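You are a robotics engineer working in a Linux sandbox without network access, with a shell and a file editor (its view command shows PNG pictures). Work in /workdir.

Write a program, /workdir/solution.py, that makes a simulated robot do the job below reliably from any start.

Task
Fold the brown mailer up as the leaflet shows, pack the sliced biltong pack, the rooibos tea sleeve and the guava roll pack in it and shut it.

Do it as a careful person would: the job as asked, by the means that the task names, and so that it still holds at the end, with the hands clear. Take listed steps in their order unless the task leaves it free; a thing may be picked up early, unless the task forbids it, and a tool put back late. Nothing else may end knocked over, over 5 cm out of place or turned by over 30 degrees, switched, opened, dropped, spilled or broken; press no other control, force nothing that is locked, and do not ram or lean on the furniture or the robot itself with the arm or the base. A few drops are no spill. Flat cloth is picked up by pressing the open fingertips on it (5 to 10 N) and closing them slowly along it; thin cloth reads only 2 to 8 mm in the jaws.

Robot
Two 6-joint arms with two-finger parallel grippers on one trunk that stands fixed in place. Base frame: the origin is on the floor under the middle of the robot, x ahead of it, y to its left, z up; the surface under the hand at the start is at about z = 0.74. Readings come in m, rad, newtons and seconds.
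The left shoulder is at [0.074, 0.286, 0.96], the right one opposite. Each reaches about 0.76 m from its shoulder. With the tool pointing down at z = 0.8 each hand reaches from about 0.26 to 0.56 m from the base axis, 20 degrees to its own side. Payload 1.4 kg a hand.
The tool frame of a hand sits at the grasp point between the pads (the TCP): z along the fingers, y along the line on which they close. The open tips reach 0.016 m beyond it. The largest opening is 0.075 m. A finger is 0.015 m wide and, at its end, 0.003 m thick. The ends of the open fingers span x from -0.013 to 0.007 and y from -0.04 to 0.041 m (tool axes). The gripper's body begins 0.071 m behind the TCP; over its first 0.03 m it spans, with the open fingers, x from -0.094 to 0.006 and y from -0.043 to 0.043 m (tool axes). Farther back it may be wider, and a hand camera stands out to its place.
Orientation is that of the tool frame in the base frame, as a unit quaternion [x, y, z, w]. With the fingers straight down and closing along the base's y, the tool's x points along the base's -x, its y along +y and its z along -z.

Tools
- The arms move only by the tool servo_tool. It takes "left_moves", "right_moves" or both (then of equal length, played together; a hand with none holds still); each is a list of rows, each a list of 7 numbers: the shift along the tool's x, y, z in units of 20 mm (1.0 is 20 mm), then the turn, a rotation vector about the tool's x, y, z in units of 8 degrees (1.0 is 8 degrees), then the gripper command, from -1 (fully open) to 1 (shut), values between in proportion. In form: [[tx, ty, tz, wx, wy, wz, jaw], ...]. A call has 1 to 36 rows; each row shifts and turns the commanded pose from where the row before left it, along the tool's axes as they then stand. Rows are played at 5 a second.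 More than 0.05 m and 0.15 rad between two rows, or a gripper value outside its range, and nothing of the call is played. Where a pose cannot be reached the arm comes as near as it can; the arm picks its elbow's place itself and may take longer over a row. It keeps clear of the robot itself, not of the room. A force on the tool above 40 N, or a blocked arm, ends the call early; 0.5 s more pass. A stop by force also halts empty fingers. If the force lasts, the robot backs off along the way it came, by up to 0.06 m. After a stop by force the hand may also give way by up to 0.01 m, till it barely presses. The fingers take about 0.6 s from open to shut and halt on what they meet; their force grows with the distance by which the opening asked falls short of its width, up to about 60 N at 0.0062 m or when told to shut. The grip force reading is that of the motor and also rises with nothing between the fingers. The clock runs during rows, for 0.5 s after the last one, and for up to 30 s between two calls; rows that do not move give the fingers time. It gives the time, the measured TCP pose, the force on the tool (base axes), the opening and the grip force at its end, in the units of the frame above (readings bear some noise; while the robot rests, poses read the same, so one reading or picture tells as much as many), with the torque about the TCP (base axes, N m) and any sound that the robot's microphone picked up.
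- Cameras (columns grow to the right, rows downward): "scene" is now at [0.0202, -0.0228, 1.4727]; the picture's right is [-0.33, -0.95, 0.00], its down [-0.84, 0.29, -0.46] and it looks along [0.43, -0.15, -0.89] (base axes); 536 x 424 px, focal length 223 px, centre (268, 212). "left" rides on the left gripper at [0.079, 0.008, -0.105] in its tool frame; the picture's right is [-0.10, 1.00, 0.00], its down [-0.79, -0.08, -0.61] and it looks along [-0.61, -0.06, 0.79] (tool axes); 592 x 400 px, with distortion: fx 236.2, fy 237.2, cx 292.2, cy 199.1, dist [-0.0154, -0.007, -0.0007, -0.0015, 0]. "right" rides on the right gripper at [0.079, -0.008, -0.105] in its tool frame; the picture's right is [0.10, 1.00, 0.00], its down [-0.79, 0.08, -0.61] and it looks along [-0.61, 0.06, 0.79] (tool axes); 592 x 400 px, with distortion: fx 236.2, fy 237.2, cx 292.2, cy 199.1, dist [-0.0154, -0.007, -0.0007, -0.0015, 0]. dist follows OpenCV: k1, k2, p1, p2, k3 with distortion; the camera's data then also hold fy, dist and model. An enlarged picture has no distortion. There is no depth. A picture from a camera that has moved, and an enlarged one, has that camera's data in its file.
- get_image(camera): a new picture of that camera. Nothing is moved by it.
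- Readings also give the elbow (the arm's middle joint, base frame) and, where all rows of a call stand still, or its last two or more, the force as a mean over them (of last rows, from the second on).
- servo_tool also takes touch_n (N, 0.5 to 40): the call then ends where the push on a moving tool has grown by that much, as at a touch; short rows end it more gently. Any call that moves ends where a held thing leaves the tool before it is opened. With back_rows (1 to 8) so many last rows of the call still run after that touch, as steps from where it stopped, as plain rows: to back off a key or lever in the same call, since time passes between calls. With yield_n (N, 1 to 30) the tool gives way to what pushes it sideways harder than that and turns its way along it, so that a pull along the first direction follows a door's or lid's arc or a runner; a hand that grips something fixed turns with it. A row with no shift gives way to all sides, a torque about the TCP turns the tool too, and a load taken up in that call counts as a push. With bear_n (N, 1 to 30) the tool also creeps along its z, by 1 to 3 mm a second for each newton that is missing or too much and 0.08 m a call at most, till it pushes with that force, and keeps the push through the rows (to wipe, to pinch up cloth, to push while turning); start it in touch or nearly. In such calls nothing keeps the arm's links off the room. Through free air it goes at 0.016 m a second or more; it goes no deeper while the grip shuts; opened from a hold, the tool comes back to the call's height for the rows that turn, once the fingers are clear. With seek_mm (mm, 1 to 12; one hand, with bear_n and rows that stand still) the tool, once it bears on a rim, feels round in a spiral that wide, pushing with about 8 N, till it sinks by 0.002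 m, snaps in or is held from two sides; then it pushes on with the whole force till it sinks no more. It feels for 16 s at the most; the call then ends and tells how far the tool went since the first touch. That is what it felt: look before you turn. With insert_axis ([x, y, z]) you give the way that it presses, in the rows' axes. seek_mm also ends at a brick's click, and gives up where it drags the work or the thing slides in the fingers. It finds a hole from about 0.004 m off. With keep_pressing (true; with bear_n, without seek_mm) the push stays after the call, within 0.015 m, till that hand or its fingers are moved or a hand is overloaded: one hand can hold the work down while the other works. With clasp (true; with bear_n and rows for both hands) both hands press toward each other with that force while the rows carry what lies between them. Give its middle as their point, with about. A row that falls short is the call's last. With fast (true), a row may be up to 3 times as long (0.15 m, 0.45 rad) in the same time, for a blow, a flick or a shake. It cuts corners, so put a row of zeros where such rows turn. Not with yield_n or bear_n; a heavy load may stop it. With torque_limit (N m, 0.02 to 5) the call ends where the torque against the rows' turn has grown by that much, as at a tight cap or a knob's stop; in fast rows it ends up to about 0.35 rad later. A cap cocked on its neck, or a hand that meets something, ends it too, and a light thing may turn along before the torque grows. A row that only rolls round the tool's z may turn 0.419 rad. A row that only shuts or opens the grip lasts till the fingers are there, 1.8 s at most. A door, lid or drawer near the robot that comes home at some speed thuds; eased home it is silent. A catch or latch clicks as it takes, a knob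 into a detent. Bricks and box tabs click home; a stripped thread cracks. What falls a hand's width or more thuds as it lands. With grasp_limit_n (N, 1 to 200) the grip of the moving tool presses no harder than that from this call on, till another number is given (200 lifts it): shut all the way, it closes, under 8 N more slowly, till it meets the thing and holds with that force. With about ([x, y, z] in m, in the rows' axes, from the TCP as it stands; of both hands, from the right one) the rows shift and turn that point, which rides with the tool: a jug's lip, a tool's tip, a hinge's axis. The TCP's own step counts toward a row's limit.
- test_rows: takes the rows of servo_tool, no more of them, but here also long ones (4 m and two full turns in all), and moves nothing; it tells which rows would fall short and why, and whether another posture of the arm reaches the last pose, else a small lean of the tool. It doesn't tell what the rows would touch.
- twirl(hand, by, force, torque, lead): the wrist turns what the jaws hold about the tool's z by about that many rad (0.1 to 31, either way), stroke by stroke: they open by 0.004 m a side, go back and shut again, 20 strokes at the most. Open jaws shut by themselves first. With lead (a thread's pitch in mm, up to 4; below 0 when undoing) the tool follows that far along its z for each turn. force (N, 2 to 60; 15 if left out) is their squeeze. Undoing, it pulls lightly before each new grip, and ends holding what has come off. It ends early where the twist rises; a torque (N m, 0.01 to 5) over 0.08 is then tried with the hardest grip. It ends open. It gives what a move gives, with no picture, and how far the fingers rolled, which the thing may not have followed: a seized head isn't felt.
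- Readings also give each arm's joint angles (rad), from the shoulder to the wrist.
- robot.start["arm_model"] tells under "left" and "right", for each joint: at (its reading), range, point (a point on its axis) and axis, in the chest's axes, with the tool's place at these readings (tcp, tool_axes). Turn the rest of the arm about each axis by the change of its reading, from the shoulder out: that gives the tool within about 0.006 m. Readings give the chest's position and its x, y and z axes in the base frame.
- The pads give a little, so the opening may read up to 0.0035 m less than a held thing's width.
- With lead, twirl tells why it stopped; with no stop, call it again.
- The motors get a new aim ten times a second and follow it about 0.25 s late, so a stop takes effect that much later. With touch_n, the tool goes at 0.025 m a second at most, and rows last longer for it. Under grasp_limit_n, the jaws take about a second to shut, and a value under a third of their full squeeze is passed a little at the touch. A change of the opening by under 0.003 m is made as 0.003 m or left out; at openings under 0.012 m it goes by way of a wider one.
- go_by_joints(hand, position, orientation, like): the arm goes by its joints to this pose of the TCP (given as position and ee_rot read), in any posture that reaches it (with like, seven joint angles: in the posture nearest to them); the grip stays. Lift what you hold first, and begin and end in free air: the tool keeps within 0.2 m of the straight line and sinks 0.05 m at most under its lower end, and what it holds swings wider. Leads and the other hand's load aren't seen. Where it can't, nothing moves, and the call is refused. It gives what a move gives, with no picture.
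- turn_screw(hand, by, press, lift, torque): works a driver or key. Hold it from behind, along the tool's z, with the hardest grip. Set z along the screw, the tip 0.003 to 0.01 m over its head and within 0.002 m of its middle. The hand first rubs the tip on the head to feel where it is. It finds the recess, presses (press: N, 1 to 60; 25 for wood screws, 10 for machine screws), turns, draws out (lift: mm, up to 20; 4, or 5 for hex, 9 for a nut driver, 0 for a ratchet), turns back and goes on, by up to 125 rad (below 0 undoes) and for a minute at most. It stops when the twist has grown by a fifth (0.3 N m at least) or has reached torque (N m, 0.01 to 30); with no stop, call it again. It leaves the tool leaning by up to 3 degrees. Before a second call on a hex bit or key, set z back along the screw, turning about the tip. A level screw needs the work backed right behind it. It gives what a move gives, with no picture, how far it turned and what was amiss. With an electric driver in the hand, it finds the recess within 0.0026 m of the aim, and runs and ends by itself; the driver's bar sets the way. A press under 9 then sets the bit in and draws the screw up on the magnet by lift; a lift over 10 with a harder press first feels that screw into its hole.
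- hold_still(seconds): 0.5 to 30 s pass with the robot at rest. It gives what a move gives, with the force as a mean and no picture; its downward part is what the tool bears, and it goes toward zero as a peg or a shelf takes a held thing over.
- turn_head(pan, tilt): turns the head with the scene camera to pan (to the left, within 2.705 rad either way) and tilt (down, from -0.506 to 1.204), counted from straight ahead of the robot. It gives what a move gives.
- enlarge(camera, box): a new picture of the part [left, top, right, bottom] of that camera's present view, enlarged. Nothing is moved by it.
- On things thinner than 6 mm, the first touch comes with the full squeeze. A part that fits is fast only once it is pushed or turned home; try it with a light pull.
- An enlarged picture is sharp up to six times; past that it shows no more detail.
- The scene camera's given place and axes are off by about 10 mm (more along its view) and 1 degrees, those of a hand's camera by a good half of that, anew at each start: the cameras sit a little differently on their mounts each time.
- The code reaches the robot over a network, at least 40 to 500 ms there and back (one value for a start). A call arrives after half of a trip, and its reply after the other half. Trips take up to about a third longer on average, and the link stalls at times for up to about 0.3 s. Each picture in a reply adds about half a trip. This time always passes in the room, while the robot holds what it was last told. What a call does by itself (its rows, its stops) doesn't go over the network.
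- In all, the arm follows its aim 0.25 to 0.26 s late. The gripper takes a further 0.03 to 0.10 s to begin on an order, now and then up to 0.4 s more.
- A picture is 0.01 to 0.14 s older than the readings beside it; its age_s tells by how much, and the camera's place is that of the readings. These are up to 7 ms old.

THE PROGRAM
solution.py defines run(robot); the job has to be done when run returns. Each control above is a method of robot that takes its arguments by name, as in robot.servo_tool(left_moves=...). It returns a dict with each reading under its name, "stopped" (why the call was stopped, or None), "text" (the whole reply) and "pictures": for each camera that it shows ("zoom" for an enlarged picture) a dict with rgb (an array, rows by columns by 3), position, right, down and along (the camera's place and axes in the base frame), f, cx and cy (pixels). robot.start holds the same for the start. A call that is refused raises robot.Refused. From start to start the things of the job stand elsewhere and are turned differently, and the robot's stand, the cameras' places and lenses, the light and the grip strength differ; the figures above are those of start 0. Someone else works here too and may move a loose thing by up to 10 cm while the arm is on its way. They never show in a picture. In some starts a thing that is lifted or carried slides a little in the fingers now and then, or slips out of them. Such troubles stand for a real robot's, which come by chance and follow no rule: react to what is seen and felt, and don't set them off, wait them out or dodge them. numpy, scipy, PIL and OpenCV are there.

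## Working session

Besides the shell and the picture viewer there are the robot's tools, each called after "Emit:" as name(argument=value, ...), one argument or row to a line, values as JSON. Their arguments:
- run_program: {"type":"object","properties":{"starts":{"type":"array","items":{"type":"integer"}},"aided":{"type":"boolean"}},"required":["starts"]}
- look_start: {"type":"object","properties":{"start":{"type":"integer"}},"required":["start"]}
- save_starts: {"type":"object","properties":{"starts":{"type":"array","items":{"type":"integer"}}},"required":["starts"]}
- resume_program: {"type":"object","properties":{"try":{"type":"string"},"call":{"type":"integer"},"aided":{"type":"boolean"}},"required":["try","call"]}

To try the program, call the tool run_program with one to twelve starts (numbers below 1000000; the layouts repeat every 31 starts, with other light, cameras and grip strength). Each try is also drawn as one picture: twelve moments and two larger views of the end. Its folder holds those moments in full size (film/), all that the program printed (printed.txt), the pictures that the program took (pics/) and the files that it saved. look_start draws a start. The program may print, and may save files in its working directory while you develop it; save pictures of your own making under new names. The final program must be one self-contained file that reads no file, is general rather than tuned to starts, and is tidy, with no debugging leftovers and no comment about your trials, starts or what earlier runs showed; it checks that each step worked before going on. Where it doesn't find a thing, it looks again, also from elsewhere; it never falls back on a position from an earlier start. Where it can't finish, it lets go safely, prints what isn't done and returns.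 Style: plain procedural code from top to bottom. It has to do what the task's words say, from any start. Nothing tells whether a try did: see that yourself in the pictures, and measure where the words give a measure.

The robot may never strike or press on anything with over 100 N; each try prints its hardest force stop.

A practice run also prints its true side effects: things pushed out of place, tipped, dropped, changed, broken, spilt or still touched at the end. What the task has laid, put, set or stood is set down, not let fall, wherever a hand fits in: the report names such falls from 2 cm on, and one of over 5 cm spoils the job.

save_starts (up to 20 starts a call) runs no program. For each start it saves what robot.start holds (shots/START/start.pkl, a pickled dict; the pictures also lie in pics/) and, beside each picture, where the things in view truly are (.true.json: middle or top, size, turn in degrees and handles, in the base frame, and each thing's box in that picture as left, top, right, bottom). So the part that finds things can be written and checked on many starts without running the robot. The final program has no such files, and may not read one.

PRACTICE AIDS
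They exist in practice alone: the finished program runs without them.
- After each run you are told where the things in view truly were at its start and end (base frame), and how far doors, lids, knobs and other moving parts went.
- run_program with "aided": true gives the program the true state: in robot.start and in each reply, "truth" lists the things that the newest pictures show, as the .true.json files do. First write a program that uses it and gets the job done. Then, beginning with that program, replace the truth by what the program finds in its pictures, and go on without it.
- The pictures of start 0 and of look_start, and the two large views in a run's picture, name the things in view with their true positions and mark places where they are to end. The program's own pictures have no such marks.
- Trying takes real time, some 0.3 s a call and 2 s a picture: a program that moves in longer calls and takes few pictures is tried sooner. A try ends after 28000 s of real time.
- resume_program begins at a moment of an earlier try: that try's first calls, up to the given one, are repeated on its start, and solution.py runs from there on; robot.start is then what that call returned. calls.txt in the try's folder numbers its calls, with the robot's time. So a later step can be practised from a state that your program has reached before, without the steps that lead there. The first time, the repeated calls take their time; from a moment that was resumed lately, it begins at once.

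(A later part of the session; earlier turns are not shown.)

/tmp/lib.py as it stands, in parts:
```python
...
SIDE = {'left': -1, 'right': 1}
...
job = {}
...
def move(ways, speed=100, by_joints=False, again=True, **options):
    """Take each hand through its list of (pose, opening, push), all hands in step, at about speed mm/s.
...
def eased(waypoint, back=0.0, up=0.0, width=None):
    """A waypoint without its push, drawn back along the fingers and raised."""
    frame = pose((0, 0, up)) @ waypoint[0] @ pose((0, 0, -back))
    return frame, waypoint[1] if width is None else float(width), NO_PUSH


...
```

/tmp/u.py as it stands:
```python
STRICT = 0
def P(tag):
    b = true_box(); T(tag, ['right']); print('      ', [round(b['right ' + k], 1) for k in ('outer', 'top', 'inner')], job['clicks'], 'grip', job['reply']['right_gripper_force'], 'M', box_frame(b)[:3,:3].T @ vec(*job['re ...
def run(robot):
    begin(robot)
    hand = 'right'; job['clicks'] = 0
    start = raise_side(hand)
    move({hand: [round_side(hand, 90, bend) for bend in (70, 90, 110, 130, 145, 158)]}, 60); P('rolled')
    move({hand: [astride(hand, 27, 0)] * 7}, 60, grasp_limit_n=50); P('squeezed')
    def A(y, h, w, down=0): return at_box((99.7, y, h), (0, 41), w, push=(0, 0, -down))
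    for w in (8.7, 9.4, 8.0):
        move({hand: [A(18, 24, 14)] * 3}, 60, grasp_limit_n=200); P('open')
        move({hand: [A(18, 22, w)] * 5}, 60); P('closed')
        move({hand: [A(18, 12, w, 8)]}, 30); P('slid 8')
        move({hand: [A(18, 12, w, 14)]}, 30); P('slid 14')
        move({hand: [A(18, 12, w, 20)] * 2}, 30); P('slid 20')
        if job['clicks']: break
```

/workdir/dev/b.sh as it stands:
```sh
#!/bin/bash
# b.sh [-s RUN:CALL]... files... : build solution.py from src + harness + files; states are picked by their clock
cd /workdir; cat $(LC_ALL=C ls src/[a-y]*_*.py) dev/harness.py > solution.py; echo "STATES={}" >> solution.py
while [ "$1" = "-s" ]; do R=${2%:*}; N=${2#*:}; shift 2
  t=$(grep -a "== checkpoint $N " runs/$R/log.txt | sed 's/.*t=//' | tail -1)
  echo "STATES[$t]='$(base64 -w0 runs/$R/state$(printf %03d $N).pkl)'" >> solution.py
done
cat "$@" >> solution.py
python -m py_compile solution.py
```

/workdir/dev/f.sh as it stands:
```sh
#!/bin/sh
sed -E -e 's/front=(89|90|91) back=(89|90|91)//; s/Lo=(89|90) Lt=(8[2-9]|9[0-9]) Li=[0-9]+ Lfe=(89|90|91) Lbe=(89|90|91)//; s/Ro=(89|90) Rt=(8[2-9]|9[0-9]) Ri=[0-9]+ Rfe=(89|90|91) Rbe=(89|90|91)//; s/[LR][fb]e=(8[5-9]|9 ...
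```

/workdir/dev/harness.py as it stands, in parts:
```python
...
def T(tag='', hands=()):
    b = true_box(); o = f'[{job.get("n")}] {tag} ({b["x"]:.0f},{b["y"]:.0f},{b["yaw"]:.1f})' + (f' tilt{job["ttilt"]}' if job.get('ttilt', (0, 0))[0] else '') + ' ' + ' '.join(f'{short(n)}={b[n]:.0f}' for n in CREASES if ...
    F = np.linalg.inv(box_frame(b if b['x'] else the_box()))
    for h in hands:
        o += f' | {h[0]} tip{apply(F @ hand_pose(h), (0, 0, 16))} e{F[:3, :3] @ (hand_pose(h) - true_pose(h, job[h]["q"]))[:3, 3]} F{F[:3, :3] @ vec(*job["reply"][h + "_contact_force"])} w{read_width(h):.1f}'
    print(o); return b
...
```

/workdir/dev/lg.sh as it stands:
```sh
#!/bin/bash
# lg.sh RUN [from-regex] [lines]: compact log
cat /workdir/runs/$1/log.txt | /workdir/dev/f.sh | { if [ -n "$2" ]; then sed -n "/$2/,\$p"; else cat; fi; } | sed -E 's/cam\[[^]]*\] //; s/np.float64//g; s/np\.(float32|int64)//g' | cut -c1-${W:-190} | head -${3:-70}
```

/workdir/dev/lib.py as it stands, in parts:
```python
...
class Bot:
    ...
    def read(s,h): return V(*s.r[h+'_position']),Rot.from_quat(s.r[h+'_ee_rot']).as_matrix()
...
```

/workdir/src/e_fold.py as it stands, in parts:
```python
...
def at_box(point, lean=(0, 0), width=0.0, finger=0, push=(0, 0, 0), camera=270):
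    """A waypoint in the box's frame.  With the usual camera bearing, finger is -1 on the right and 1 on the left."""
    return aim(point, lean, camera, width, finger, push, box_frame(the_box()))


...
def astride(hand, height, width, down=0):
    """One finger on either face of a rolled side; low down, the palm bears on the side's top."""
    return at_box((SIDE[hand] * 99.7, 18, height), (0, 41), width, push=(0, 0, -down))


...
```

```bash
cd /workdir && python - <<'E'
s=open('/tmp/u.py').read()
s=s[:s.index("    for w in (8.7, 9.4, 8.0):")]+'''    move({hand: [A(18, 26, 0)] * 4}, 60, grasp_limit_n=6); P('limit 6')
    move({hand: [A(18, 12, 0, 8)]}, 30); P('slid 8')
    move({hand: [A(18, 12, 0, 18)] * 2}, 30); P('slid 18')
    for lim in (4, 2.5, 1.5):
        if job['clicks']: break
        move({hand: [A(18, 12, 0, 18)] * 4}, 30, grasp_limit_n=lim); P(f'limit {lim}')
'''
open('/tmp/u.py','w').write(s)
E
dev/b.sh -s 088_start12:181 -s 088_start0:167 /tmp/u.py
```

```text
(no output)
```

Emit:
resume_program(
  try="088_start12",
  call=181,
  aided=true,
)

```text
start 12: the program ran to its end; ended at 428 s after 14 calls; force stops 1, the hardest at 40 N; side effects: home parcel left back ear is still touched; home parcel right side is still touched; home parcel right inner is still touched; home parcel lid is still touched; home parcel left dust is still touched; home parcel right roll is still touched; picture: runs/094_start12/film.png
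truly, at the start (base frame, m): brown mailer middle [0.461, -0.057, 0.741], turned 61.0 degrees; sliced biltong pack middle [0.308, 0.228, 0.748], turned 31.0 degrees; brown mailer inside top [0.458, -0.055, 0.743], turned 61.0 degrees; rooibos tea sleeve middle [0.495, -0.388, 0.749], turned 152.0 degrees; guava roll pack middle [0.286, -0.487, 0.748], turned 118.0 degrees; brown mailer lid middle [0.292, 0.037, 0.741], turned to -0.0 degrees (shut 90.0, open 0.0); brown mailer left lid wing middle [0.233, -0.067, 0.741], turned to 0.0 degrees (shut 90.0, open 0.0); brown mailer tuck flap middle [0.211, 0.083, 0.741], turned to -0.0 degrees (shut 90.0, open 0.0); brown mailer back wall middle [0.376, -0.01, 0.741], turned to -0.0 degrees (shut 90.0, open 0.0); brown mailer left back ear middle [0.315, -0.122, 0.741], turned to 0.0 degrees (shut 90.0, open 0.0); brown mailer right lid wing middle [0.35, 0.142, 0.741], turned to 0.0 degrees (shut 90.0, open 0.0); brown mailer left inner wall middle [0.355, -0.249, 0.741], turned to 0.0 degrees (shut 90.0, open 0.0); brown mailer left wall top middle [0.374, -0.214, 0.741], turned to 0.0 degrees (shut 90.0, open 0.0); brown mailer right back ear middle [0.439, 0.101, 0.741], turned to 0.0 degrees (shut 90.0, open 0.0); brown mailer left outer wall middle [0.393, -0.18, 0.741], turned to 0.0 degrees (shut 90.0, open 0.0); brown mailer left front ear middle [0.484, -0.216, 0.741], turned to -0.0 degrees (shut 90.0, open 0.0)
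truly, at the end (base frame, m): brown mailer middle [0.408, 0.003, 0.741], turned -89.0 degrees; sliced biltong pack middle [0.353, 0.433, 0.748], turned 31.0 degrees; brown mailer inside top [0.412, 0.003, 0.743], turned -89.0 degrees; rooibos tea sleeve middle [0.495, -0.388, 0.749], turned 152.0 degrees; brown mailer right outer wall middle [0.41, -0.101, 0.778], turned to 90.0 degrees (shut 90.0, open 0.0); brown mailer right inner wall middle [0.41, -0.094, 0.781], turned to 110.3 degrees (shut 90.0, open 0.0); brown mailer left back ear middle [0.439, 0.104, 0.776], turned to 88.4 degrees (shut 90.0, open 0.0); brown mailer right front ear middle [0.376, -0.098, 0.777], turned to 89.6 degrees (shut 90.0, open 0.0); brown mailer right wall top middle [0.41, -0.097, 0.816], turned to 69.7 degrees (shut 90.0, open 0.0); brown mailer left front ear middle [0.372, 0.1, 0.777], turned to 94.3 degrees (shut 90.0, open 0.0); brown mailer left outer wall middle [0.405, 0.143, 0.742], turned to 0.1 degrees (shut 90.0, open 0.0); brown mailer left wall top middle [0.404, 0.182, 0.742], turned to 11.0 degrees (shut 90.0, open 0.0); brown mailer left lid wing middle [0.475, 0.123, 0.874], turned to -1.8 degrees (shut 90.0, open 0.0); brown mailer back wall middle [0.469, 0.004, 0.778], turned to 91.1 degrees (shut 90.0, open 0.0); brown mailer right lid wing middle [0.479, -0.115, 0.874], turned to 0.4 degrees (shut 90.0, open 0.0); brown mailer front wall middle [0.346, 0.001, 0.778], turned to 90.1 degrees (shut 90.0, open 0.0)
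truly, parts that move: brown mailer lid turns from 90 (shut) to 0 (open) degrees: -0 at the start, -10.1 to -0 on the way, -10.1 at the end; brown mailer left lid wing turns from 90 (shut) to 0 (open) degrees: 0 at the start, -1.9 to 0 on the way, -1.8 at the end; brown mailer tuck flap turns from 90 (shut) to 0 (open) degrees: -0 at the start, -0 to -0 on the way, -0 at the end; brown mailer back wall turns from 90 (shut) to 0 (open) degrees: -0 at the start, -0 to 91.2 on the way, 91.1 at the end; brown mailer left back ear turns from 90 (shut) to 0 (open) degrees: 0 at the start, 0 to 88.4 on the way, 88.4 at the end; brown mailer right lid wing turns from 90 (shut) to 0 (open) degrees: 0 at the start, 0 to 0.4 on the way, 0.4 at the end; brown mailer left inner wall turns from 90 (shut) to 0 (open) degrees: 0 at the start, 0 to 2.8 on the way, 2.8 at the end; brown mailer left wall top turns from 90 (shut) to 0 (open) degrees: 0 at the start, 0 to 11 on the way, 11 at the end
```

Emit:
resume_program(
  try="088_start0",
  call=167,
  aided=true,
)

```text
start 0: the program ran to its end; ended at 369 s after 8 calls; force stops 0; side effects: home parcel left back ear is still touched; home parcel right side is still touched; home parcel right inner is still touched; home parcel lid is still touched; home parcel left dust is still touched; home parcel right roll is still touched; picture: runs/095_start0/film.png
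truly, at the start (base frame, m): brown mailer middle [0.308, -0.052, 0.741], turned -102.0 degrees; sliced biltong pack middle [0.455, 0.271, 0.748], turned 92.0 degrees; brown mailer inside top [0.312, -0.053, 0.743], turned -102.0 degrees; rooibos tea sleeve middle [0.233, -0.474, 0.749], turned -103.0 degrees; guava roll pack middle [0.523, -0.303, 0.748], turned 61.0 degrees; brown mailer left front ear middle [0.24, 0.093, 0.741], turned to -0.0 degrees (shut 90.0, open 0.0); brown mailer left outer wall middle [0.338, 0.085, 0.741], turned to 0.0 degrees (shut 90.0, open 0.0); brown mailer left wall top middle [0.346, 0.124, 0.741], turned to 0.0 degrees (shut 90.0, open 0.0); brown mailer front wall middle [0.212, -0.032, 0.741], turned to 0.0 degrees (shut 90.0, open 0.0); brown mailer left inner wall middle [0.354, 0.162, 0.741], turned to 0.0 degrees (shut 90.0, open 0.0); brown mailer left back ear middle [0.429, 0.052, 0.741], turned to 0.0 degrees (shut 90.0, open 0.0); brown mailer right inner wall middle [0.261, -0.266, 0.741], turned to 0.0 degrees (shut 90.0, open 0.0); brown mailer right wall top middle [0.27, -0.228, 0.741], turned to 0.0 degrees (shut 90.0, open 0.0); brown mailer back wall middle [0.404, -0.073, 0.741], turned to -0.0 degrees (shut 90.0, open 0.0); brown mailer right outer wall middle [0.278, -0.189, 0.741], turned to -0.0 degrees (shut 90.0, open 0.0); brown mailer right back ear middle [0.375, -0.197, 0.741], turned to 0.0 degrees (shut 90.0, open 0.0)
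truly, at the end (base frame, m): brown mailer middle [0.406, 0.005, 0.741], turned -89.0 degrees; sliced biltong pack middle [0.465, 0.438, 0.748], turned 93.0 degrees; brown mailer inside top [0.41, 0.005, 0.743], turned -89.0 degrees; guava roll pack middle [0.532, -0.389, 0.748], turned 60.0 degrees; brown mailer right outer wall middle [0.408, -0.098, 0.778], turned to 89.9 degrees (shut 90.0, open 0.0); brown mailer left back ear middle [0.438, 0.106, 0.776], turned to 89.1 degrees (shut 90.0, open 0.0); brown mailer right back ear middle [0.441, -0.094, 0.776], turned to 89.6 degrees (shut 90.0, open 0.0); brown mailer right front ear middle [0.374, -0.096, 0.776], turned to 89.6 degrees (shut 90.0, open 0.0); brown mailer right wall top middle [0.408, -0.095, 0.814], turned to 90.8 degrees (shut 90.0, open 0.0); brown mailer left front ear middle [0.37, 0.099, 0.776], turned to 101.3 degrees (shut 90.0, open 0.0); brown mailer left outer wall middle [0.404, 0.145, 0.742], turned to 0.1 degrees (shut 90.0, open 0.0); brown mailer left wall top middle [0.403, 0.185, 0.742], turned to 13.8 degrees (shut 90.0, open 0.0); brown mailer left lid wing middle [0.475, 0.126, 0.874], turned to -0.9 degrees (shut 90.0, open 0.0); brown mailer back wall middle [0.467, 0.006, 0.778], turned to 90.6 degrees (shut 90.0, open 0.0); brown mailer front wall middle [0.345, 0.004, 0.778], turned to 90.6 degrees (shut 90.0, open 0.0); brown mailer right lid wing middle [0.479, -0.113, 0.874], turned to 0.0 degrees (shut 90.0, open 0.0)
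truly, parts that move: brown mailer left front ear turns from 90 (shut) to 0 (open) degrees: -0 at the start, -0 to 101.5 on the way, 101.3 at the end; brown mailer left outer wall turns from 90 (shut) to 0 (open) degrees: 0 at the start, 0 to 0.1 on the way, 0.1 at the end; brown mailer left wall top turns from 90 (shut) to 0 (open) degrees: 0 at the start, 0 to 13.8 on the way, 13.8 at the end; brown mailer front wall turns from 90 (shut) to 0 (open) degrees: 0 at the start, 0 to 90.6 on the way, 90.6 at the end; brown mailer left inner wall turns from 90 (shut) to 0 (open) degrees: 0 at the start, 0 to 0.8 on the way, 0.8 at the end; brown mailer left back ear turns from 90 (shut) to 0 (open) degrees: 0 at the start, 0 to 89.8 on the way, 89.1 at the end; brown mailer right inner wall turns from 90 (shut) to 0 (open) degrees: 0 at the start, 0 to 110.9 on the way, 89.6 at the end; brown mailer right wall top turns from 90 (shut) to 0 (open) degrees: 0 at the start, 0 to 98.6 on the way, 90.8 at the end
```

```bash
cd /workdir && for r in $(ls -d runs/* | tail -2); do W=230 dev/lg.sh $(basename $r) "" 60 | sed -E 's/\(.*\| r/| r/'; done
```

```text
[184] raised | r tip[102.5 3. 92.4] e[-1.7 -1.6 -0.3] F[ 2.6 -1.8 1.6] w73.8
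[185] rolled | r tip[94. 5.4 28.5] e[ 0.8 0.4 -0.7] F[ 1.5 -0.9 1.9] w23.4
 [89.4, 65.9, 98.7] 0 grip 1.6 M [ 0.5 0.8 -0.1]
[186] squeezed | r tip[102.3 6.1 27. ] e[-0.6 -2.8 0. ] F[-0.8 0.6 -0.6] w8.4
 [90.2, 64.7, 115.2] 0 grip 42.0 M [-0.5 1.2 0.6]
[187] limit 6 | r tip[102.5 6.5 26.8] e[-0.4 -2.9 0.8] F[-0.2 -1.2 3. ] w8.4
 [90.2, 64.6, 115.3] 0 grip 42.7 M [-1.6 0.8 0.1]
 ![188] stopped in row 6 (right hand): the force on the tool passed its limit at 40 N
[191] slid 8 | r tip[103. 6.2 21.6] e[ 0.2 -2.2 9.6] F[ 2.1 -6. 20.9] w9.1
 [90.1, 67.0, 112.9] 0 grip 9.4 M [-5.9 0.2 -2. ]
[192] slid 18 | r tip[106.8 3.9 17.2] e[ 2.8 -4.3 5.3] F[ 1.3 -6.7 29.4] w9.1
 [90.1, 68.1, 111.9] 0 grip 9.2 M [-7. 0.6 -1.6]
[193] limit 4 | r tip[106.8 4. 17.1] e[ 2.8 -4.2 5.2] F[ 1.8 -5.6 30.4] w9.1
 [90.0, 68.9, 111.1] 0 grip 5.8 M [-9. -0. -2.7]
[194] limit 2.5 | r tip[106.7 4. 17. ] e[ 2.7 -4.2 5.1] F[ 2.1 -6. 29.1] w9.1
 [90.0, 69.4, 110.6] 0 grip 6.1 M [-9. 0.6 -2.7]
[195] limit 1.5 | r tip[106.7 4.1 17. ] e[ 2.7 -4.1 5.2] F[ 1.7 -6. 29.2] w9.1
 [90.0, 69.7, 110.4] 0 grip 5.6 M [-9.2 0.7 -1.8]
[170] raised | r tip[106. 4.3 92.5] e[-0.8 0.8 -0.2] F[ 1.6 -1.7 1.6] w74.1
[171] rolled | r tip[95.5 5.6 29.9] e[-2. 0.1 0.7] F[ 0.8 -0.9 4.4] w25.7
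 [90.2, 98.6, 62.3] 0 grip 2.7 M [0. 0.6 0. ]
[172] squeezed | r tip[105.9 7.1 31.8] e[-1.4 2.5 4.7] F[-1.5 -0.7 2.5] w8.6
 [90.0, 69.1, 110.9] 0 grip 44.5 M [-0. -0.6 1.2]
[173] limit 6 | r tip[106. 6.9 31.4] e[-1.3 2.3 5.3] F[ 0.4 -2.9 5.8] w8.6
 [90.0, 69.1, 110.9] 0 grip 44.8 M [-1.3 -0.4 0.8]
[174] slid 8 | r tip[105.3 5.4 29.2] e[-2. 0.8 17.1] F[ 2.2 -10.2 26.2] w8.6
 [90.3, 69.4, 110.7] 0 grip 45.1 M [-2.7 0.1 0.8]
 ![175] None ['heard: click, click']
[175] slid 18 | r tip[106.7 3. 15.3] e[-0.7 -1.5 3.3] F[ 0. -4.3 26.1] w9.4
 [89.9, 90.8, 89.6] 2 grip 5.0 M [-7.7 -0.8 -0.5]
```

```bash
cd /workdir && python - <<'E'
s=open('/tmp/u.py').read()
s=s[:s.index("    move({hand: [astride(hand, 27, 0)] * 7}")]+'''    def A(y, h, w, down=0): return at_box((min(99.7, 104.5 - w / 2), y, h), (0, 41), w, push=(0, 0, -down))
    move({hand: [A(18, 25, 40), A(18, 12, 40, 8)] + [A(18, 12, 40, 16)] * 3}, 40); P('flat')
    move({hand: [A(18, 24, 40), A(18, 24, 24)]}, 60); P('up')
    move({hand: [astride(hand, 24, 0)] * 7}, 60, grasp_limit_n=50); P('squeezed')
    for w in (8.7, 8.2, 9.1):
        move({hand: [A(18, 24, 14)] * 3}, 60, grasp_limit_n=14); P('open')
        move({hand: [A(18, 22, w)] * 5}, 60); P('closed')
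        move({hand: [A(18, 12, w, 8)] + [A(18, 12, w, 18)] * 4}, 30); P('slid')
        if job['clicks']: break
        move({hand: [A(18, 12, 13, 18)] * 4}, 30); P('loose')
        if job['clicks']: break
'''
open('/tmp/u.py','w').write(s)
E
dev/b.sh -s 088_start12:181 -s 088_start0:167 /tmp/u.py
```

```text
(no output)
```

Emit:
resume_program(
  try="088_start12",
  call=181,
  aided=true,
)

```text
start 12: the program ran to its end; ended at 426 s after 11 calls; force stops 0; side effects: home parcel left back ear is still touched; home parcel right side is still touched; home parcel lid is still touched; home parcel left dust is still touched; home parcel right roll is still touched; picture: runs/096_start12/film.png
truly, at the start (base frame, m): brown mailer middle [0.461, -0.057, 0.741], turned 61.0 degrees; sliced biltong pack middle [0.308, 0.228, 0.748], turned 31.0 degrees; brown mailer inside top [0.458, -0.055, 0.743], turned 61.0 degrees; rooibos tea sleeve middle [0.495, -0.388, 0.749], turned 152.0 degrees; guava roll pack middle [0.286, -0.487, 0.748], turned 118.0 degrees; brown mailer lid middle [0.292, 0.037, 0.741], turned to -0.0 degrees (shut 90.0, open 0.0); brown mailer left lid wing middle [0.233, -0.067, 0.741], turned to 0.0 degrees (shut 90.0, open 0.0); brown mailer tuck flap middle [0.211, 0.083, 0.741], turned to -0.0 degrees (shut 90.0, open 0.0); brown mailer back wall middle [0.376, -0.01, 0.741], turned to -0.0 degrees (shut 90.0, open 0.0); brown mailer left back ear middle [0.315, -0.122, 0.741], turned to 0.0 degrees (shut 90.0, open 0.0); brown mailer right lid wing middle [0.35, 0.142, 0.741], turned to 0.0 degrees (shut 90.0, open 0.0); brown mailer left inner wall middle [0.355, -0.249, 0.741], turned to 0.0 degrees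 (shut 90.0, open 0.0); brown mailer left wall top middle [0.374, -0.214, 0.741], turned to 0.0 degrees (shut 90.0, open 0.0); brown mailer right back ear middle [0.439, 0.101, 0.741], turned to 0.0 degrees (shut 90.0, open 0.0); brown mailer left outer wall middle [0.393, -0.18, 0.741], turned to 0.0 degrees (shut 90.0, open 0.0); brown mailer left front ear middle [0.484, -0.216, 0.741], turned to -0.0 degrees (shut 90.0, open 0.0)
truly, at the end (base frame, m): brown mailer middle [0.407, 0.003, 0.741], turned -89.0 degrees; sliced biltong pack middle [0.353, 0.433, 0.748], turned 31.0 degrees; brown mailer inside top [0.411, 0.003, 0.743], turned -89.0 degrees; rooibos tea sleeve middle [0.495, -0.388, 0.749], turned 152.0 degrees; brown mailer left back ear middle [0.438, 0.104, 0.776], turned to 88.3 degrees (shut 90.0, open 0.0); brown mailer right outer wall middle [0.41, -0.101, 0.778], turned to 89.8 degrees (shut 90.0, open 0.0); brown mailer right front ear middle [0.376, -0.098, 0.777], turned to 89.6 degrees (shut 90.0, open 0.0); brown mailer right wall top middle [0.41, -0.097, 0.814], turned to 90.4 degrees (shut 90.0, open 0.0); brown mailer left front ear middle [0.371, 0.1, 0.777], turned to 94.3 degrees (shut 90.0, open 0.0); brown mailer left outer wall middle [0.404, 0.143, 0.742], turned to 0.1 degrees (shut 90.0, open 0.0); brown mailer left wall top middle [0.403, 0.183, 0.742], turned to 11.0 degrees (shut 90.0, open 0.0); brown mailer left lid wing middle [0.474, 0.124, 0.874], turned to -1.6 degrees (shut 90.0, open 0.0); brown mailer back wall middle [0.468, 0.004, 0.778], turned to 91.0 degrees (shut 90.0, open 0.0); brown mailer front wall middle [0.346, 0.001, 0.778], turned to 90.1 degrees (shut 90.0, open 0.0); brown mailer right lid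 wing middle [0.479, -0.115, 0.874], turned to 0.4 degrees (shut 90.0, open 0.0); brown mailer left inner wall middle [0.402, 0.221, 0.752], turned to 2.8 degrees (shut 90.0, open 0.0)
truly, parts that move: brown mailer lid turns from 90 (shut) to 0 (open) degrees: -0 at the start, -10.1 to -0 on the way, -10.1 at the end; brown mailer left lid wing turns from 90 (shut) to 0 (open) degrees: 0 at the start, -1.8 to 0 on the way, -1.6 at the end; brown mailer tuck flap turns from 90 (shut) to 0 (open) degrees: -0 at the start, -0 to -0 on the way, -0 at the end; brown mailer back wall turns from 90 (shut) to 0 (open) degrees: -0 at the start, -0 to 91.2 on the way, 91 at the end; brown mailer left back ear turns from 90 (shut) to 0 (open) degrees: 0 at the start, 0 to 88.6 on the way, 88.3 at the end; brown mailer right lid wing turns from 90 (shut) to 0 (open) degrees: 0 at the start, 0 to 0.4 on the way, 0.4 at the end; brown mailer left inner wall turns from 90 (shut) to 0 (open) degrees: 0 at the start, 0 to 2.8 on the way, 2.8 at the end; brown mailer left wall top turns from 90 (shut) to 0 (open) degrees: 0 at the start, 0 to 11 on the way, 11 at the end
```

Emit:
resume_program(
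  try="088_start0",
  call=167,
  aided=true,
)

```text
start 0: the program ran to its end; ended at 377 s after 13 calls; force stops 0; side effects: home parcel left back ear is still touched; home parcel right side is still touched; home parcel right inner is still touched; home parcel lid is still touched; home parcel right roll is still touched; picture: runs/097_start0/film.png
truly, at the start (base frame, m): brown mailer middle [0.308, -0.052, 0.741], turned -102.0 degrees; sliced biltong pack middle [0.455, 0.271, 0.748], turned 92.0 degrees; brown mailer inside top [0.312, -0.053, 0.743], turned -102.0 degrees; rooibos tea sleeve middle [0.233, -0.474, 0.749], turned -103.0 degrees; guava roll pack middle [0.523, -0.303, 0.748], turned 61.0 degrees; brown mailer left front ear middle [0.24, 0.093, 0.741], turned to -0.0 degrees (shut 90.0, open 0.0); brown mailer left outer wall middle [0.338, 0.085, 0.741], turned to 0.0 degrees (shut 90.0, open 0.0); brown mailer left wall top middle [0.346, 0.124, 0.741], turned to 0.0 degrees (shut 90.0, open 0.0); brown mailer front wall middle [0.212, -0.032, 0.741], turned to 0.0 degrees (shut 90.0, open 0.0); brown mailer left inner wall middle [0.354, 0.162, 0.741], turned to 0.0 degrees (shut 90.0, open 0.0); brown mailer left back ear middle [0.429, 0.052, 0.741], turned to 0.0 degrees (shut 90.0, open 0.0); brown mailer right inner wall middle [0.261, -0.266, 0.741], turned to 0.0 degrees (shut 90.0, open 0.0); brown mailer right wall top middle [0.27, -0.228, 0.741], turned to 0.0 degrees (shut 90.0, open 0.0); brown mailer back wall middle [0.404, -0.073, 0.741], turned to -0.0 degrees (shut 90.0, open 0.0); brown mailer right outer wall middle [0.278, -0.189, 0.741], turned to -0.0 degrees (shut 90.0, open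 0.0); brown mailer right back ear middle [0.375, -0.197, 0.741], turned to 0.0 degrees (shut 90.0, open 0.0)
truly, at the end (base frame, m): brown mailer middle [0.404, 0.006, 0.741], turned -90.0 degrees; sliced biltong pack middle [0.465, 0.438, 0.748], turned 93.0 degrees; brown mailer inside top [0.408, 0.006, 0.743], turned -90.0 degrees; guava roll pack middle [0.532, -0.389, 0.748], turned 60.0 degrees; brown mailer left back ear middle [0.438, 0.105, 0.776], turned to 89.9 degrees (shut 90.0, open 0.0); brown mailer right outer wall middle [0.404, -0.098, 0.778], turned to 89.7 degrees (shut 90.0, open 0.0); brown mailer right back ear middle [0.437, -0.095, 0.776], turned to 89.6 degrees (shut 90.0, open 0.0); brown mailer right front ear middle [0.37, -0.095, 0.776], turned to 89.6 degrees (shut 90.0, open 0.0); brown mailer right wall top middle [0.404, -0.095, 0.815], turned to 86.1 degrees (shut 90.0, open 0.0); brown mailer left front ear middle [0.37, 0.1, 0.776], turned to 101.4 degrees (shut 90.0, open 0.0); brown mailer left outer wall middle [0.404, 0.146, 0.742], turned to 0.1 degrees (shut 90.0, open 0.0); brown mailer left wall top middle [0.405, 0.185, 0.743], turned to 13.8 degrees (shut 90.0, open 0.0); brown mailer left lid wing middle [0.476, 0.125, 0.874], turned to -0.9 degrees (shut 90.0, open 0.0); brown mailer back wall middle [0.465, 0.005, 0.778], turned to 90.6 degrees (shut 90.0, open 0.0); brown mailer right lid wing middle [0.475, -0.114, 0.874], turned to 0.0 degrees (shut 90.0, open 0.0); brown mailer front wall middle [0.343, 0.006, 0.778], turned to 90.6 degrees (shut 90.0, open 0.0)
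truly, parts that move: brown mailer left front ear turns from 90 (shut) to 0 (open) degrees: -0 at the start, -0 to 101.5 on the way, 101.4 at the end; brown mailer left outer wall turns from 90 (shut) to 0 (open) degrees: 0 at the start, 0 to 0.2 on the way, 0.1 at the end; brown mailer left wall top turns from 90 (shut) to 0 (open) degrees: 0 at the start, 0 to 13.8 on the way, 13.8 at the end; brown mailer front wall turns from 90 (shut) to 0 (open) degrees: 0 at the start, 0 to 90.6 on the way, 90.6 at the end; brown mailer left inner wall turns from 90 (shut) to 0 (open) degrees: 0 at the start, 0 to 0.8 on the way, 0.8 at the end; brown mailer left back ear turns from 90 (shut) to 0 (open) degrees: 0 at the start, 0 to 90.1 on the way, 89.9 at the end; brown mailer right inner wall turns from 90 (shut) to 0 (open) degrees: 0 at the start, 0 to 111.8 on the way, 94.3 at the end; brown mailer right wall top turns from 90 (shut) to 0 (open) degrees: 0 at the start, 0 to 98.4 on the way, 86.1 at the end
```

```bash
cd /workdir && for r in $(ls -d runs/* | tail -2); do W=230 dev/lg.sh $(basename $r) "" 60 | sed -E 's/\) .*\| r/| r/'; done
```

```text
[184] raised (406,2,-89.0| r tip[102.7 2.7 92.4] e[-1.5 -1.9 -0.3] F[ 2.6 -2. 1.6] w73.8
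[185] rolled (407,2,-88.6| r tip[93.5 5.6 28.2] e[ 0.3 0.6 -1. ] F[ 2.2 -1.3 0.7] w25.5
 [89.1, 66.0, 96.9] 0 grip 1.5 M [ 0.6 0.8 -0.1]
[186] flat (407,2,-88.6| r tip[89.2 2.8 17.8] e[ 1.6 -6. 6. ] F[ 2.9 -3.5 27.6] w39.9
 [88.4, 78.1, 75.8] 0 grip 1.2 M [-11.6 -1.5 -1.2]
[187] up (407,3,-88.9| r tip[96.5 7.4 21.9] e[-0.2 -1.9 -2. ] F[-2.1 2. -1.2] w24.1
 [89.1, 73.9, 92.7] 0 grip 1.0 M [-0.3 -0.3 -0.5]
[188] squeezed (407,3,-88.9| r tip[102.7 7.1 22.4] e[-1. -2.3 -1.5] F[-0.1 0.2 -0.2] w8.4
 [90.0, 68.5, 111.6] 0 grip 42.2 M [ 1.1 0.4 -0.3]
[189] open (407,3,-88.9| r tip[100.6 8. 23.9] e[-0.9 -1.5 -0.1] F[ 1.1 -1.4 0.7] w13.6
 [90.1, 68.5, 107.9] 0 grip 0.2 M [ 0. 0.1 -0.1]
[190] closed (407,3,-88.7| r tip[102.9 8.5 23.9] e[-1. -0.6 1.9] F[ 0.4 -0.1 4.6] w8.8
 [90.2, 69.0, 111.0] 0 grip 17.0 M [-0.9 0.2 -0.1]
[191] slid (407,3,-88.7| r tip[106.9 5.9 17.3] e[ 2.9 -3.1 5.3] F[ 0.8 -3.9 26.6] w8.8
 [90.1, 73.0, 107.2] 0 grip 17.8 M [-8.1 -0.9 -2. ]
 ![192] None ['heard: click, click']
[192] loose (407,3,-88.7| r tip[103. 6.2 16.5] e[ 0.8 -2.8 4.5] F[ 2.3 -5.6 26.3] w12.9
 [89.8, 90.4, 89.7] 2 grip 0.6 M [-9.8 -0.2 -1. ]
[170] raised (403,3,-90.0| r tip[106.1 4.3 92.8] e[-0.7 0.8 0.1] F[ 1.5 -1.7 1.7] w73.7
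[171] rolled (403,5,-90.0| r tip[96.2 6.5 32.4] e[-1.5 0.9 3.1] F[ 3.5 -3.2 7.1] w24.2
 [90.2, 98.4, 62.6] 0 grip 10.5 M [-0.8 2.7 1. ]
[172] flat (403,5,-90.0| r tip[91.7 4.7 14.4] e[-0.2 -4.6 2.7] F[ 1.4 -2.8 26.5] w40.2
 [89.1, 97.6, 56.5] 0 grip 1.3 M [-10.5 -2.9 -0.6]
[173] up (403,5,-90.3| r tip[97.9 9.7 21.1] e[-2. -0.3 -2.8] F[-0.5 1.4 -0.5] w24.2
 [89.4, 87.9, 77.7] 0 grip 8.8 M [-0.5 1.9 0. ]
[174] squeezed (403,6,-90.3| r tip[105. 9.2 22.7] e[-3. -0.9 -1.3] F[-2.5 1.9 -1.2] w8.6
 [90.0, 68.2, 111.8] 0 grip 44.9 M [-3.5 -2.1 -1.4]
[175] open (403,6,-90.3| r tip[103.2 9.3 23.2] e[-2.7 -0.8 -0.8] F[ 0.6 -0.5 1. ] w14.4
 [89.7, 69.8, 106.3] 0 grip 0.4 M [0.2 0.8 0.3]
 ![176] stopped in row 5 (right hand): the held thing left the tool
[179] closed (404,6,-90.1| r tip[106.3 9.8 23. ] e[-1.8 1.1 1. ] F[-1.5 0.6 -1.4] w9.4
 [90.0, 70.4, 109.7] 0 grip 4.3 M [ 0.2 -0.3 -0.5]
 ![180] None ['heard: click, click']
[180] slid (404,6,-90.1| r tip[108.6 4.1 13.9] e[ 0.4 -4.4 2. ] F[ 0.3 -2.4 25.2] w9.4
 [89.7, 86.0, 94.3] 2 grip 4.9 M [-9. -2.7 -4. ]
```

```bash
cd /workdir && grep -n "def seat_side" -A70 src/e_fold.py && cat /tmp/u.py && cat dev/b.sh && wc -l src/*.py
```

```text
414:def seat_side(hand):
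415-    """Squeeze a rolled side together and work its tabs into the floor; tells whether they have clicked home."""
416-    move({hand: [astride(hand, 27, 0)] * 7}, 60, grasp_limit_n=50); T('squeezed', [hand])
417-    if not holds_card(hand, 3.1):
418-        return False
419-    for width, force in ((9.5, 17), (10.1, 20), (9.0, 22), (9.7, 22)):
420-        move({hand: [astride(hand, 24, 14)] * 3 + [astride(hand, 22, width)] * 5}, 60, grasp_limit_n=14)
421-        move({hand: [astride(hand, 12, width, 8)] + [astride(hand, 12, width, force)] * 4}, 30); T('slid', [hand])
422-        if job['clicks'] < 2:
423-            move({hand: [astride(hand, 12, 13, force)] * 4}, 30); T('loose', [hand])
424-        if job['clicks'] > 1:
425-            break
426-    return job['clicks'] > 0
427-
428-
429-def roll(hand):
430-    """Roll a side over its ears and lock it; tells whether that has worked, and then the hand goes on holding it."""
431-    job['clicks'] = 0
432-    start = raise_side(hand)
433-    way = [round_side(hand, 90, bend) for bend in (70, 90, 110, 130, 145, 158) if bend > start]
434-    down = move({hand: way}, 60, again=False); T('rolled', HANDS)
435-    if down and miss_at_box(hand)[2] < 12 and seat_side(hand):
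436-        move({hand: [astride(hand, 14, 0, 8)]}, 60)
437-        expect(side_angles(hand, 90, 85, 95), 1)
438-        return True
439-    back_off(hand)
440-    return False
441-
442-
443-def back_off(hand):
444-    """Let a side spring back, the hand following it out, and see where it has come to rest."""
445-    way = [eased(round_side(hand, outer, bend), 15, width=75) for outer, bend in ((90, 130), (80, 90), (50, 75))]
446-    move({hand: [eased(here(hand), width=60)] * 2 + way + [eased(way[-1], 50), at_box((SIDE[hand] * 250, -20, 150), width=75)]}, 80); T('backed off')
447-    expect(side_angles(hand, 50, 48, 48), 8)
448-    look(hand, instead=[side_angles(hand, *angles) for angles in
449-                        ((0, 12, 3), (12, 25, 12), (30, 30, 15), (45, 25, 15), (88, 80, 90))])
450-
451-
452-def fold_sides():
453-    """Roll and lock both sides, and press their tops level."""
454-    insist(lambda: roll('right'), 'the right side could not be locked')
455-    let_go('left'); T('left off', HANDS)
456-    expect({'lid': -3}, 4)
457-    look('left')
458-    insist(lambda: roll('left'), 'the left side could not be locked')
459-    move({hand: [astride(hand, 19, 0), astride(hand, 19, 24), astride(hand, 19, 24)] for hand in HANDS}, 60)
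460-
461-    def on_top(hand, height, width=0, down=0):
462-        return at_box((SIDE[hand] * 97.5, -12, height), (0, 20), width, push=(0, 0, -down))
463-    move({hand: [on_top(hand, 95, 24), on_top(hand, 92), on_top(hand, 92), on_top(hand, 78), on_top(hand, 76, 0, 17)]
464-          for hand in HANDS}, 80, grasp_limit_n=200); T('tops', HANDS)
465-    move({hand: [on_top(hand, 78), on_top(hand, 110), at_box((SIDE[hand] * 270, -40, 130))] for hand in HANDS}, 100); T('free', HANDS)
466-    expect({name: 90 for name in CREASES if name not in ('lid', 'flap', 'left wing', 'right wing')}, 0.5)
467-    look(*HANDS, instead=[side_angles(hand, 50, 48, 48) for hand in HANDS])
468-    if min(the_box()[hand + ' outer'] for hand in HANDS) < 80:
469-        raise GiveUp('a side has sprung open')
STRICT = 0
def P(tag):
    b = true_box(); T(tag, ['right']); print('      ', [round(b['right ' + k], 1) for k in ('outer', 'top', 'inner')], job['clicks'], 'grip', job['reply']['right_gripper_force'], 'M', box_frame(b)[:3,:3].T @ vec(*job['reply']['right_moment']) * 10)
def run(robot):
    begin(robot)
    hand = 'right'; job['clicks'] = 0
    start = raise_side(hand)
    move({hand: [round_side(hand, 90, bend) for bend in (70, 90, 110, 130, 145, 158)]}, 60); P('rolled')
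    def A(y, h, w, down=0): return at_box((min(99.7, 104.5 - w / 2), y, h), (0, 41), w, push=(0, 0, -down))
    move({hand: [A(18, 25, 40), A(18, 12, 40, 8)] + [A(18, 12, 40, 16)] * 3}, 40); P('flat')
    move({hand: [A(18, 24, 40), A(18, 24, 24)]}, 60); P('up')
    move({hand: [astride(hand, 24, 0)] * 7}, 60, grasp_limit_n=50); P('squeezed')
    for w in (8.7, 8.2, 9.1):
        move({hand: [A(18, 24, 14)] * 3}, 60, grasp_limit_n=14); P('open')
        move({hand: [A(18, 22, w)] * 5}, 60); P('closed')
        move({hand: [A(18, 12, w, 8)] + [A(18, 12, w, 18)] * 4}, 30); P('slid')
        if job['clicks']: break
        move({hand: [A(18, 12, 13, 18)] * 4}, 30); P('loose')
        if job['clicks']: break
#!/bin/bash
# b.sh [-s RUN:CALL]... files... : build solution.py from src + harness + files; states are picked by their clock
cd /workdir; cat $(LC_ALL=C ls src/[a-y]*_*.py) dev/harness.py > solution.py; echo "STATES={}" >> solution.py
while [ "$1" = "-s" ]; do R=${2%:*}; N=${2#*:}; shift 2
  t=$(grep -a "== checkpoint $N " runs/$R/log.txt | sed 's/.*t=//' | tail -1)
  echo "STATES[$t]='$(base64 -w0 runs/$R/state$(printf %03d $N).pkl)'" >> solution.py
done
cat "$@" >> solution.py
python -m py_compile solution.py
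  243 src/a_base.py
  167 src/b_motion.py
  266 src/c_vision.py
  106 src/cc_find.py
  197 src/d_setup.py
  147 src/dd_aside.py
  469 src/e_fold.py
   87 src/f_pack.py
  166 src/g_lid.py
   57 src/h_run.py
 1905 total
```

```bash
cd /workdir && sed -n 330,415p src/e_fold.py && cat dev/full.py && cat dev/strip.py
```

```text
    still_holding('left')
    look('right')


# ---------------------------------------------------------------- the back wall and the sides

def raise_back_wall():
    """Turn the back wall upright hand over hand by its ears; the left hand is left holding it and the box."""
    start = the_box()['back']
    grip('right', lambda: on_back_ear('right', the_box()['back'], start, 36))
    turn_back_wall('right', start, 49, (0, 6))
    let_go('left', depth=70); T('left off')
    look('left')
    grip('left', lambda: on_back_ear('left', the_box()['back'], 53, 36))
    let_go('right')
    turn_back_wall('left', 53, 90, (6, 3))
    job['place'] = {'x': 395, 'y': 0, 'yaw': -90}
    expect(job['place'], 3)
    move({'right': [own_side('right', 330, 230, 130)]}, 250, by_joints=True)
    move({'left': [on_back_ear('left', 90, 53, 0, 0.2)] * 2 + [on_back_ear('left', 90, 53, 0, 0.3, 12)]}, 80); T('carried')
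    still_holding('left')
    expect({'lid': -5}, 4)
    look('right')


def side_angles(hand, outer, top, inner):
    return {hand + ' outer': outer, hand + ' top': top, hand + ' inner': inner}


def on_side(hand, outer, bend, width=0.0, force=0.0, gap=0.0):
    """The leading finger on the outer face of a side's inner wall, with the side raised and its end bent over."""
    s = SIDE[hand]
    frame = shaped(side_angles(hand, outer, bend * 0.65, bend * 0.35))[hand + ' inner']
    tip = apply(frame, (s * 228, 12, -THICK / 2 - gap - np.interp(outer + bend, (70, 100, 180), (7, 4, 0))))
    lean = np.interp(outer + bend, (70, 110), (30, 40))
    return aim((0, 0, 0), (0, 30), 270, width, s, force * turn(0, -s * lean, 0) @ frame[:3, 2],
               box_frame(the_box()) @ pose(tip, turn(0, s * lean, 0)))


def round_side(hand, outer, bend):
    """The leading finger on a side's inner wall, and the other one pressing its outer wall upright."""
    s = SIDE[hand]
    frame = shaped(side_angles(hand, 90, bend * 0.65, bend * 0.35))[hand + ' inner']
    tip = apply(frame, (s * np.interp(bend, (70, 110), (238, 231)), 14, -THICK / 2))
    lean = np.interp(bend, (70, 90, 130, 155), (40, 32, 12, 0))
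    hinge, tilt = vec(s * 103.2, 0, 0), turn(0, s * (90 - outer), 0)
    place = pose(hinge + tilt @ (tip - hinge), turn(0, s * (lean + (90 - outer) / 2), 0))
    waypoint = aim((0, 0, 0), (0, np.interp(bend, (90, 145), (30, 40))), 270, min(74, (103 - s * tip[0]) / cos(lean)), s,
                   frame=box_frame(the_box()) @ place)
    return twisting(waypoint, 0, tilt @ vec(-s * np.interp(bend, (110, 150), (2.2, 0.8)), 0, -3.2))


def astride(hand, height, width, down=0):
    """One finger on either face of a rolled side; low down, the palm bears on the side's top."""
    return at_box((SIDE[hand] * 99.7, 18, height), (0, 41), width, push=(0, 0, -down))


def raise_side(hand):
    """Get behind a side, wherever it has come to rest, and raise its outer wall; gives how far its end is bent."""
    outer, top, inner = (the_box()[key] for key in side_angles(hand, 0, 0, 0))

    def behind(angle, gap=0.0, force=0.0):
        return behind_edge(hand, hand + ' inner', (253.6 - 3 * force, 8),
                           side_angles(hand, angle, top + 14 * force, inner + 8 * force), gap, force)
    if top + inner > 65:
        bend = max(70, top + inner - 20)
        way = [eased(round_side(hand, outer - 6, bend), 30, width=75), eased(round_side(hand, outer - 6, bend), width=75)]
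        way += [round_side(hand, angle, bend) for angle in np.linspace(outer, 90, 4)[1:]]
    else:
        if outer < 25:
            bend = 42
            way = [behind(outer, 12), behind(outer), behind(outer + 1, 0, 0.6)]
            way += [behind(angle, 0, 1.2) for angle in (6, 14, 22) if angle > outer + 2]
        else:
            bend = top + inner
            way = [on_side(hand, outer, bend, np.interp(outer, (22, 78), (0, 74)), gap=12)]
        way += [on_side(hand, angle, bend, width, force) for angle, width, force in
                ((36, 24, 1.3), (50, 50, 1.3), (64, 74, 1.3), (78, 74, 1.3), (90, 74, 2)) if angle > outer]
    go_to({hand: eased(way[0], 15)}, 100 if outer < 25 else 150)
    move({hand: [eased(way[0], 15), eased(way[0], 5)]}, 100)
    move({hand: way}, 70); T('raised', [hand])
    return bend


def seat_side(hand):
    """Squeeze a rolled side together and work its tabs into the floor; tells whether they have clicked home."""
STRICT = 0
def run(robot):
    begin(robot); job.setdefault('held', None); job.setdefault('spots', {})
    try:
        for i in range(job.get('stage', 0), len(STEPS)):
            STEPS[i][1](); job['stage'] = i + 1; checkpoint(STEPS[i][1].__name__)
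            if STEPS[i][1].__name__ == globals().get('UNTIL'): break
        else: print('ALL DONE')
    except GiveUp as e: print('GIVE UP', e); T('gave up'); stand_down()
    T('end'); PK()
"""build the final solution.py: src without the debugging calls"""
import ast, glob, re, sys
src = ''.join(open(f).read() for f in sorted(glob.glob('/workdir/src/[a-y]*_*.py'), key=lambda f: f.encode()))
DEBUG = {'D', 'T', 'SH', 'PK', 'ERR'}
lines = src.split('\n'); cuts = []
for node in ast.walk(ast.parse(src)):
    if isinstance(node, ast.Expr) and isinstance(node.value, ast.Call) and getattr(node.value.func, 'id', '') in DEBUG:
        assert node.lineno == node.end_lineno; cuts.append((node.lineno - 1, node.col_offset, node.end_col_offset, ''))
    if isinstance(node, ast.Call) and getattr(node.func, 'id', '') == 'keep':
        cuts.append((node.lineno - 1, node.col_offset, node.end_col_offset, ast.get_source_segment(src, node.args[0])))
for i, a, b, new in sorted(cuts, reverse=True): lines[i] = lines[i][:a] + new + lines[i][b:]
out = []
for i, l in enumerate(lines):
    if any(c[0] == i for c in cuts):
        l = re.sub(r'[;\s]+$', '', l)
        if not l.strip(): continue
    out.append(l)
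text = '\n'.join(out).replace('except job[\'robot\'].Refused as refusal:', 'except job[\'robot\'].Refused:')
text = re.sub(r"\n *view\['fit'\] = .*", '', text)
ast.parse(text); open(sys.argv[1] if len(sys.argv) > 1 else '/workdir/solution.py', 'w').write(text)
print(len(out), 'lines;', 'long:', [i + 1 for i, l in enumerate(text.split('\n')) if len(l) > 125], 'semi:', [i + 1 for i, l in enumerate(text.split('\n')) if '; ' in l and '"""' not in l and '#' not in l])
```

```bash
cd /workdir && python - <<'E'
p='src/e_fold.py'; s=open(p).read()
s=s.replace("return at_box((SIDE[hand] * 99.7, 18, height), (0, 41), width, push=(0, 0, -down))","return at_box((SIDE[hand] * min(99.7, 104.5 - width / 2), 18, height), (0, 41), width, push=(0, 0, -down))")
s=s.replace("""    move({hand: [astride(hand, 27, 0)] * 7}, 60, grasp_limit_n=50); T('squeezed', [hand])
""","""    move({hand: [astride(hand, 25, 40), astride(hand, 12, 40, 8)] + [astride(hand, 12, 40, 16)] * 3}, 40); T('flat', [hand])
    move({hand: [astride(hand, 24, 40), astride(hand, 24, 24)]}, 60)
    move({hand: [astride(hand, 24, 0)] * 7}, 60, grasp_limit_n=50); T('squeezed', [hand])
""")
s=s.replace("((9.5, 17), (10.1, 20), (9.0, 22), (9.7, 22))","((8.7, 18), (8.2, 20), (9.3, 22), (8.6, 22))")
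s=s.replace('''"""Squeeze a rolled side together and work its tabs into the floor; tells whether they have clicked home."""''','''"""Press a rolled side flat, squeeze it together and work its tabs into the floor; tells whether they have clicked home."""''')
open(p,'w').write(s)
E
dev/b.sh dev/full.py; grep -n "def at_box" -A8 src/*.py; grep -n "astride" src/*.py
```

```text
src/e_fold.py:10:def at_box(point, lean=(0, 0), width=0.0, finger=0, push=(0, 0, 0), camera=270):
src/e_fold.py-11-    """A waypoint in the box's frame.  With the usual camera bearing, finger is -1 on the right and 1 on the left."""
src/e_fold.py-12-    return aim(point, lean, camera, width, finger, push, box_frame(the_box()))
src/e_fold.py-13-
src/e_fold.py-14-
src/e_fold.py-15-def twisting(waypoint, moment, shear=(0, 0, 0)):
src/e_fold.py-16-    """A waypoint that also pushes with a moment about the box's X and a force in the box's axes."""
src/e_fold.py-17-    axes = box_frame(the_box())[:3, :3]
src/e_fold.py-18-    return waypoint[0], waypoint[1], waypoint[2] + np.r_[axes @ vec(*shear), axes[:, 0] * moment]
src/e_fold.py:382:def astride(hand, height, width, down=0):
src/e_fold.py:416:    move({hand: [astride(hand, 25, 40), astride(hand, 12, 40, 8)] + [astride(hand, 12, 40, 16)] * 3}, 40); T('flat', [hand])
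src/e_fold.py:417:    move({hand: [astride(hand, 24, 40), astride(hand, 24, 24)]}, 60)
src/e_fold.py:418:    move({hand: [astride(hand, 24, 0)] * 7}, 60, grasp_limit_n=50); T('squeezed', [hand])
src/e_fold.py:422:        move({hand: [astride(hand, 24, 14)] * 3 + [astride(hand, 22, width)] * 5}, 60, grasp_limit_n=14)
src/e_fold.py:423:        move({hand: [astride(hand, 12, width, 8)] + [astride(hand, 12, width, force)] * 4}, 30); T('slid', [hand])
src/e_fold.py:425:            move({hand: [astride(hand, 12, 13, force)] * 4}, 30); T('loose', [hand])
src/e_fold.py:438:        move({hand: [astride(hand, 14, 0, 8)]}, 60)
src/e_fold.py:461:    move({hand: [astride(hand, 19, 0), astride(hand, 19, 24), astride(hand, 19, 24)] for hand in HANDS}, 60)
src/g_lid.py:106:    """The right hand astride the crease between lid and flap, one fingertip on the flap and one on the lid."""
```

```bash
cd /workdir && grep -n "def eased" -A8 src/*.py && python - <<'E'
p='src/e_fold.py'; s=open(p).read()
s=s.replace("[astride(hand, 19, 0), astride(hand, 19, 24), astride(hand, 19, 24)] for hand","[astride(hand, 19, 0)] + [eased(astride(hand, 19, 0), width=24)] * 2 for hand")
open(p,'w').write(s)
E
dev/b.sh dev/full.py
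```

```text
src/d_setup.py:11:def eased(waypoint, back=0.0, up=0.0, width=None):
src/d_setup.py-12-    """A waypoint without its push, drawn back along the fingers and raised."""
src/d_setup.py-13-    frame = pose((0, 0, up)) @ waypoint[0] @ pose((0, 0, -back))
src/d_setup.py-14-    return frame, waypoint[1] if width is None else float(width), NO_PUSH
src/d_setup.py-15-
src/d_setup.py-16-
src/d_setup.py-17-def here(hand):
src/d_setup.py-18-    return true_pose(hand, job[hand]['q']), job[hand]['width'], NO_PUSH
src/d_setup.py-19-
```

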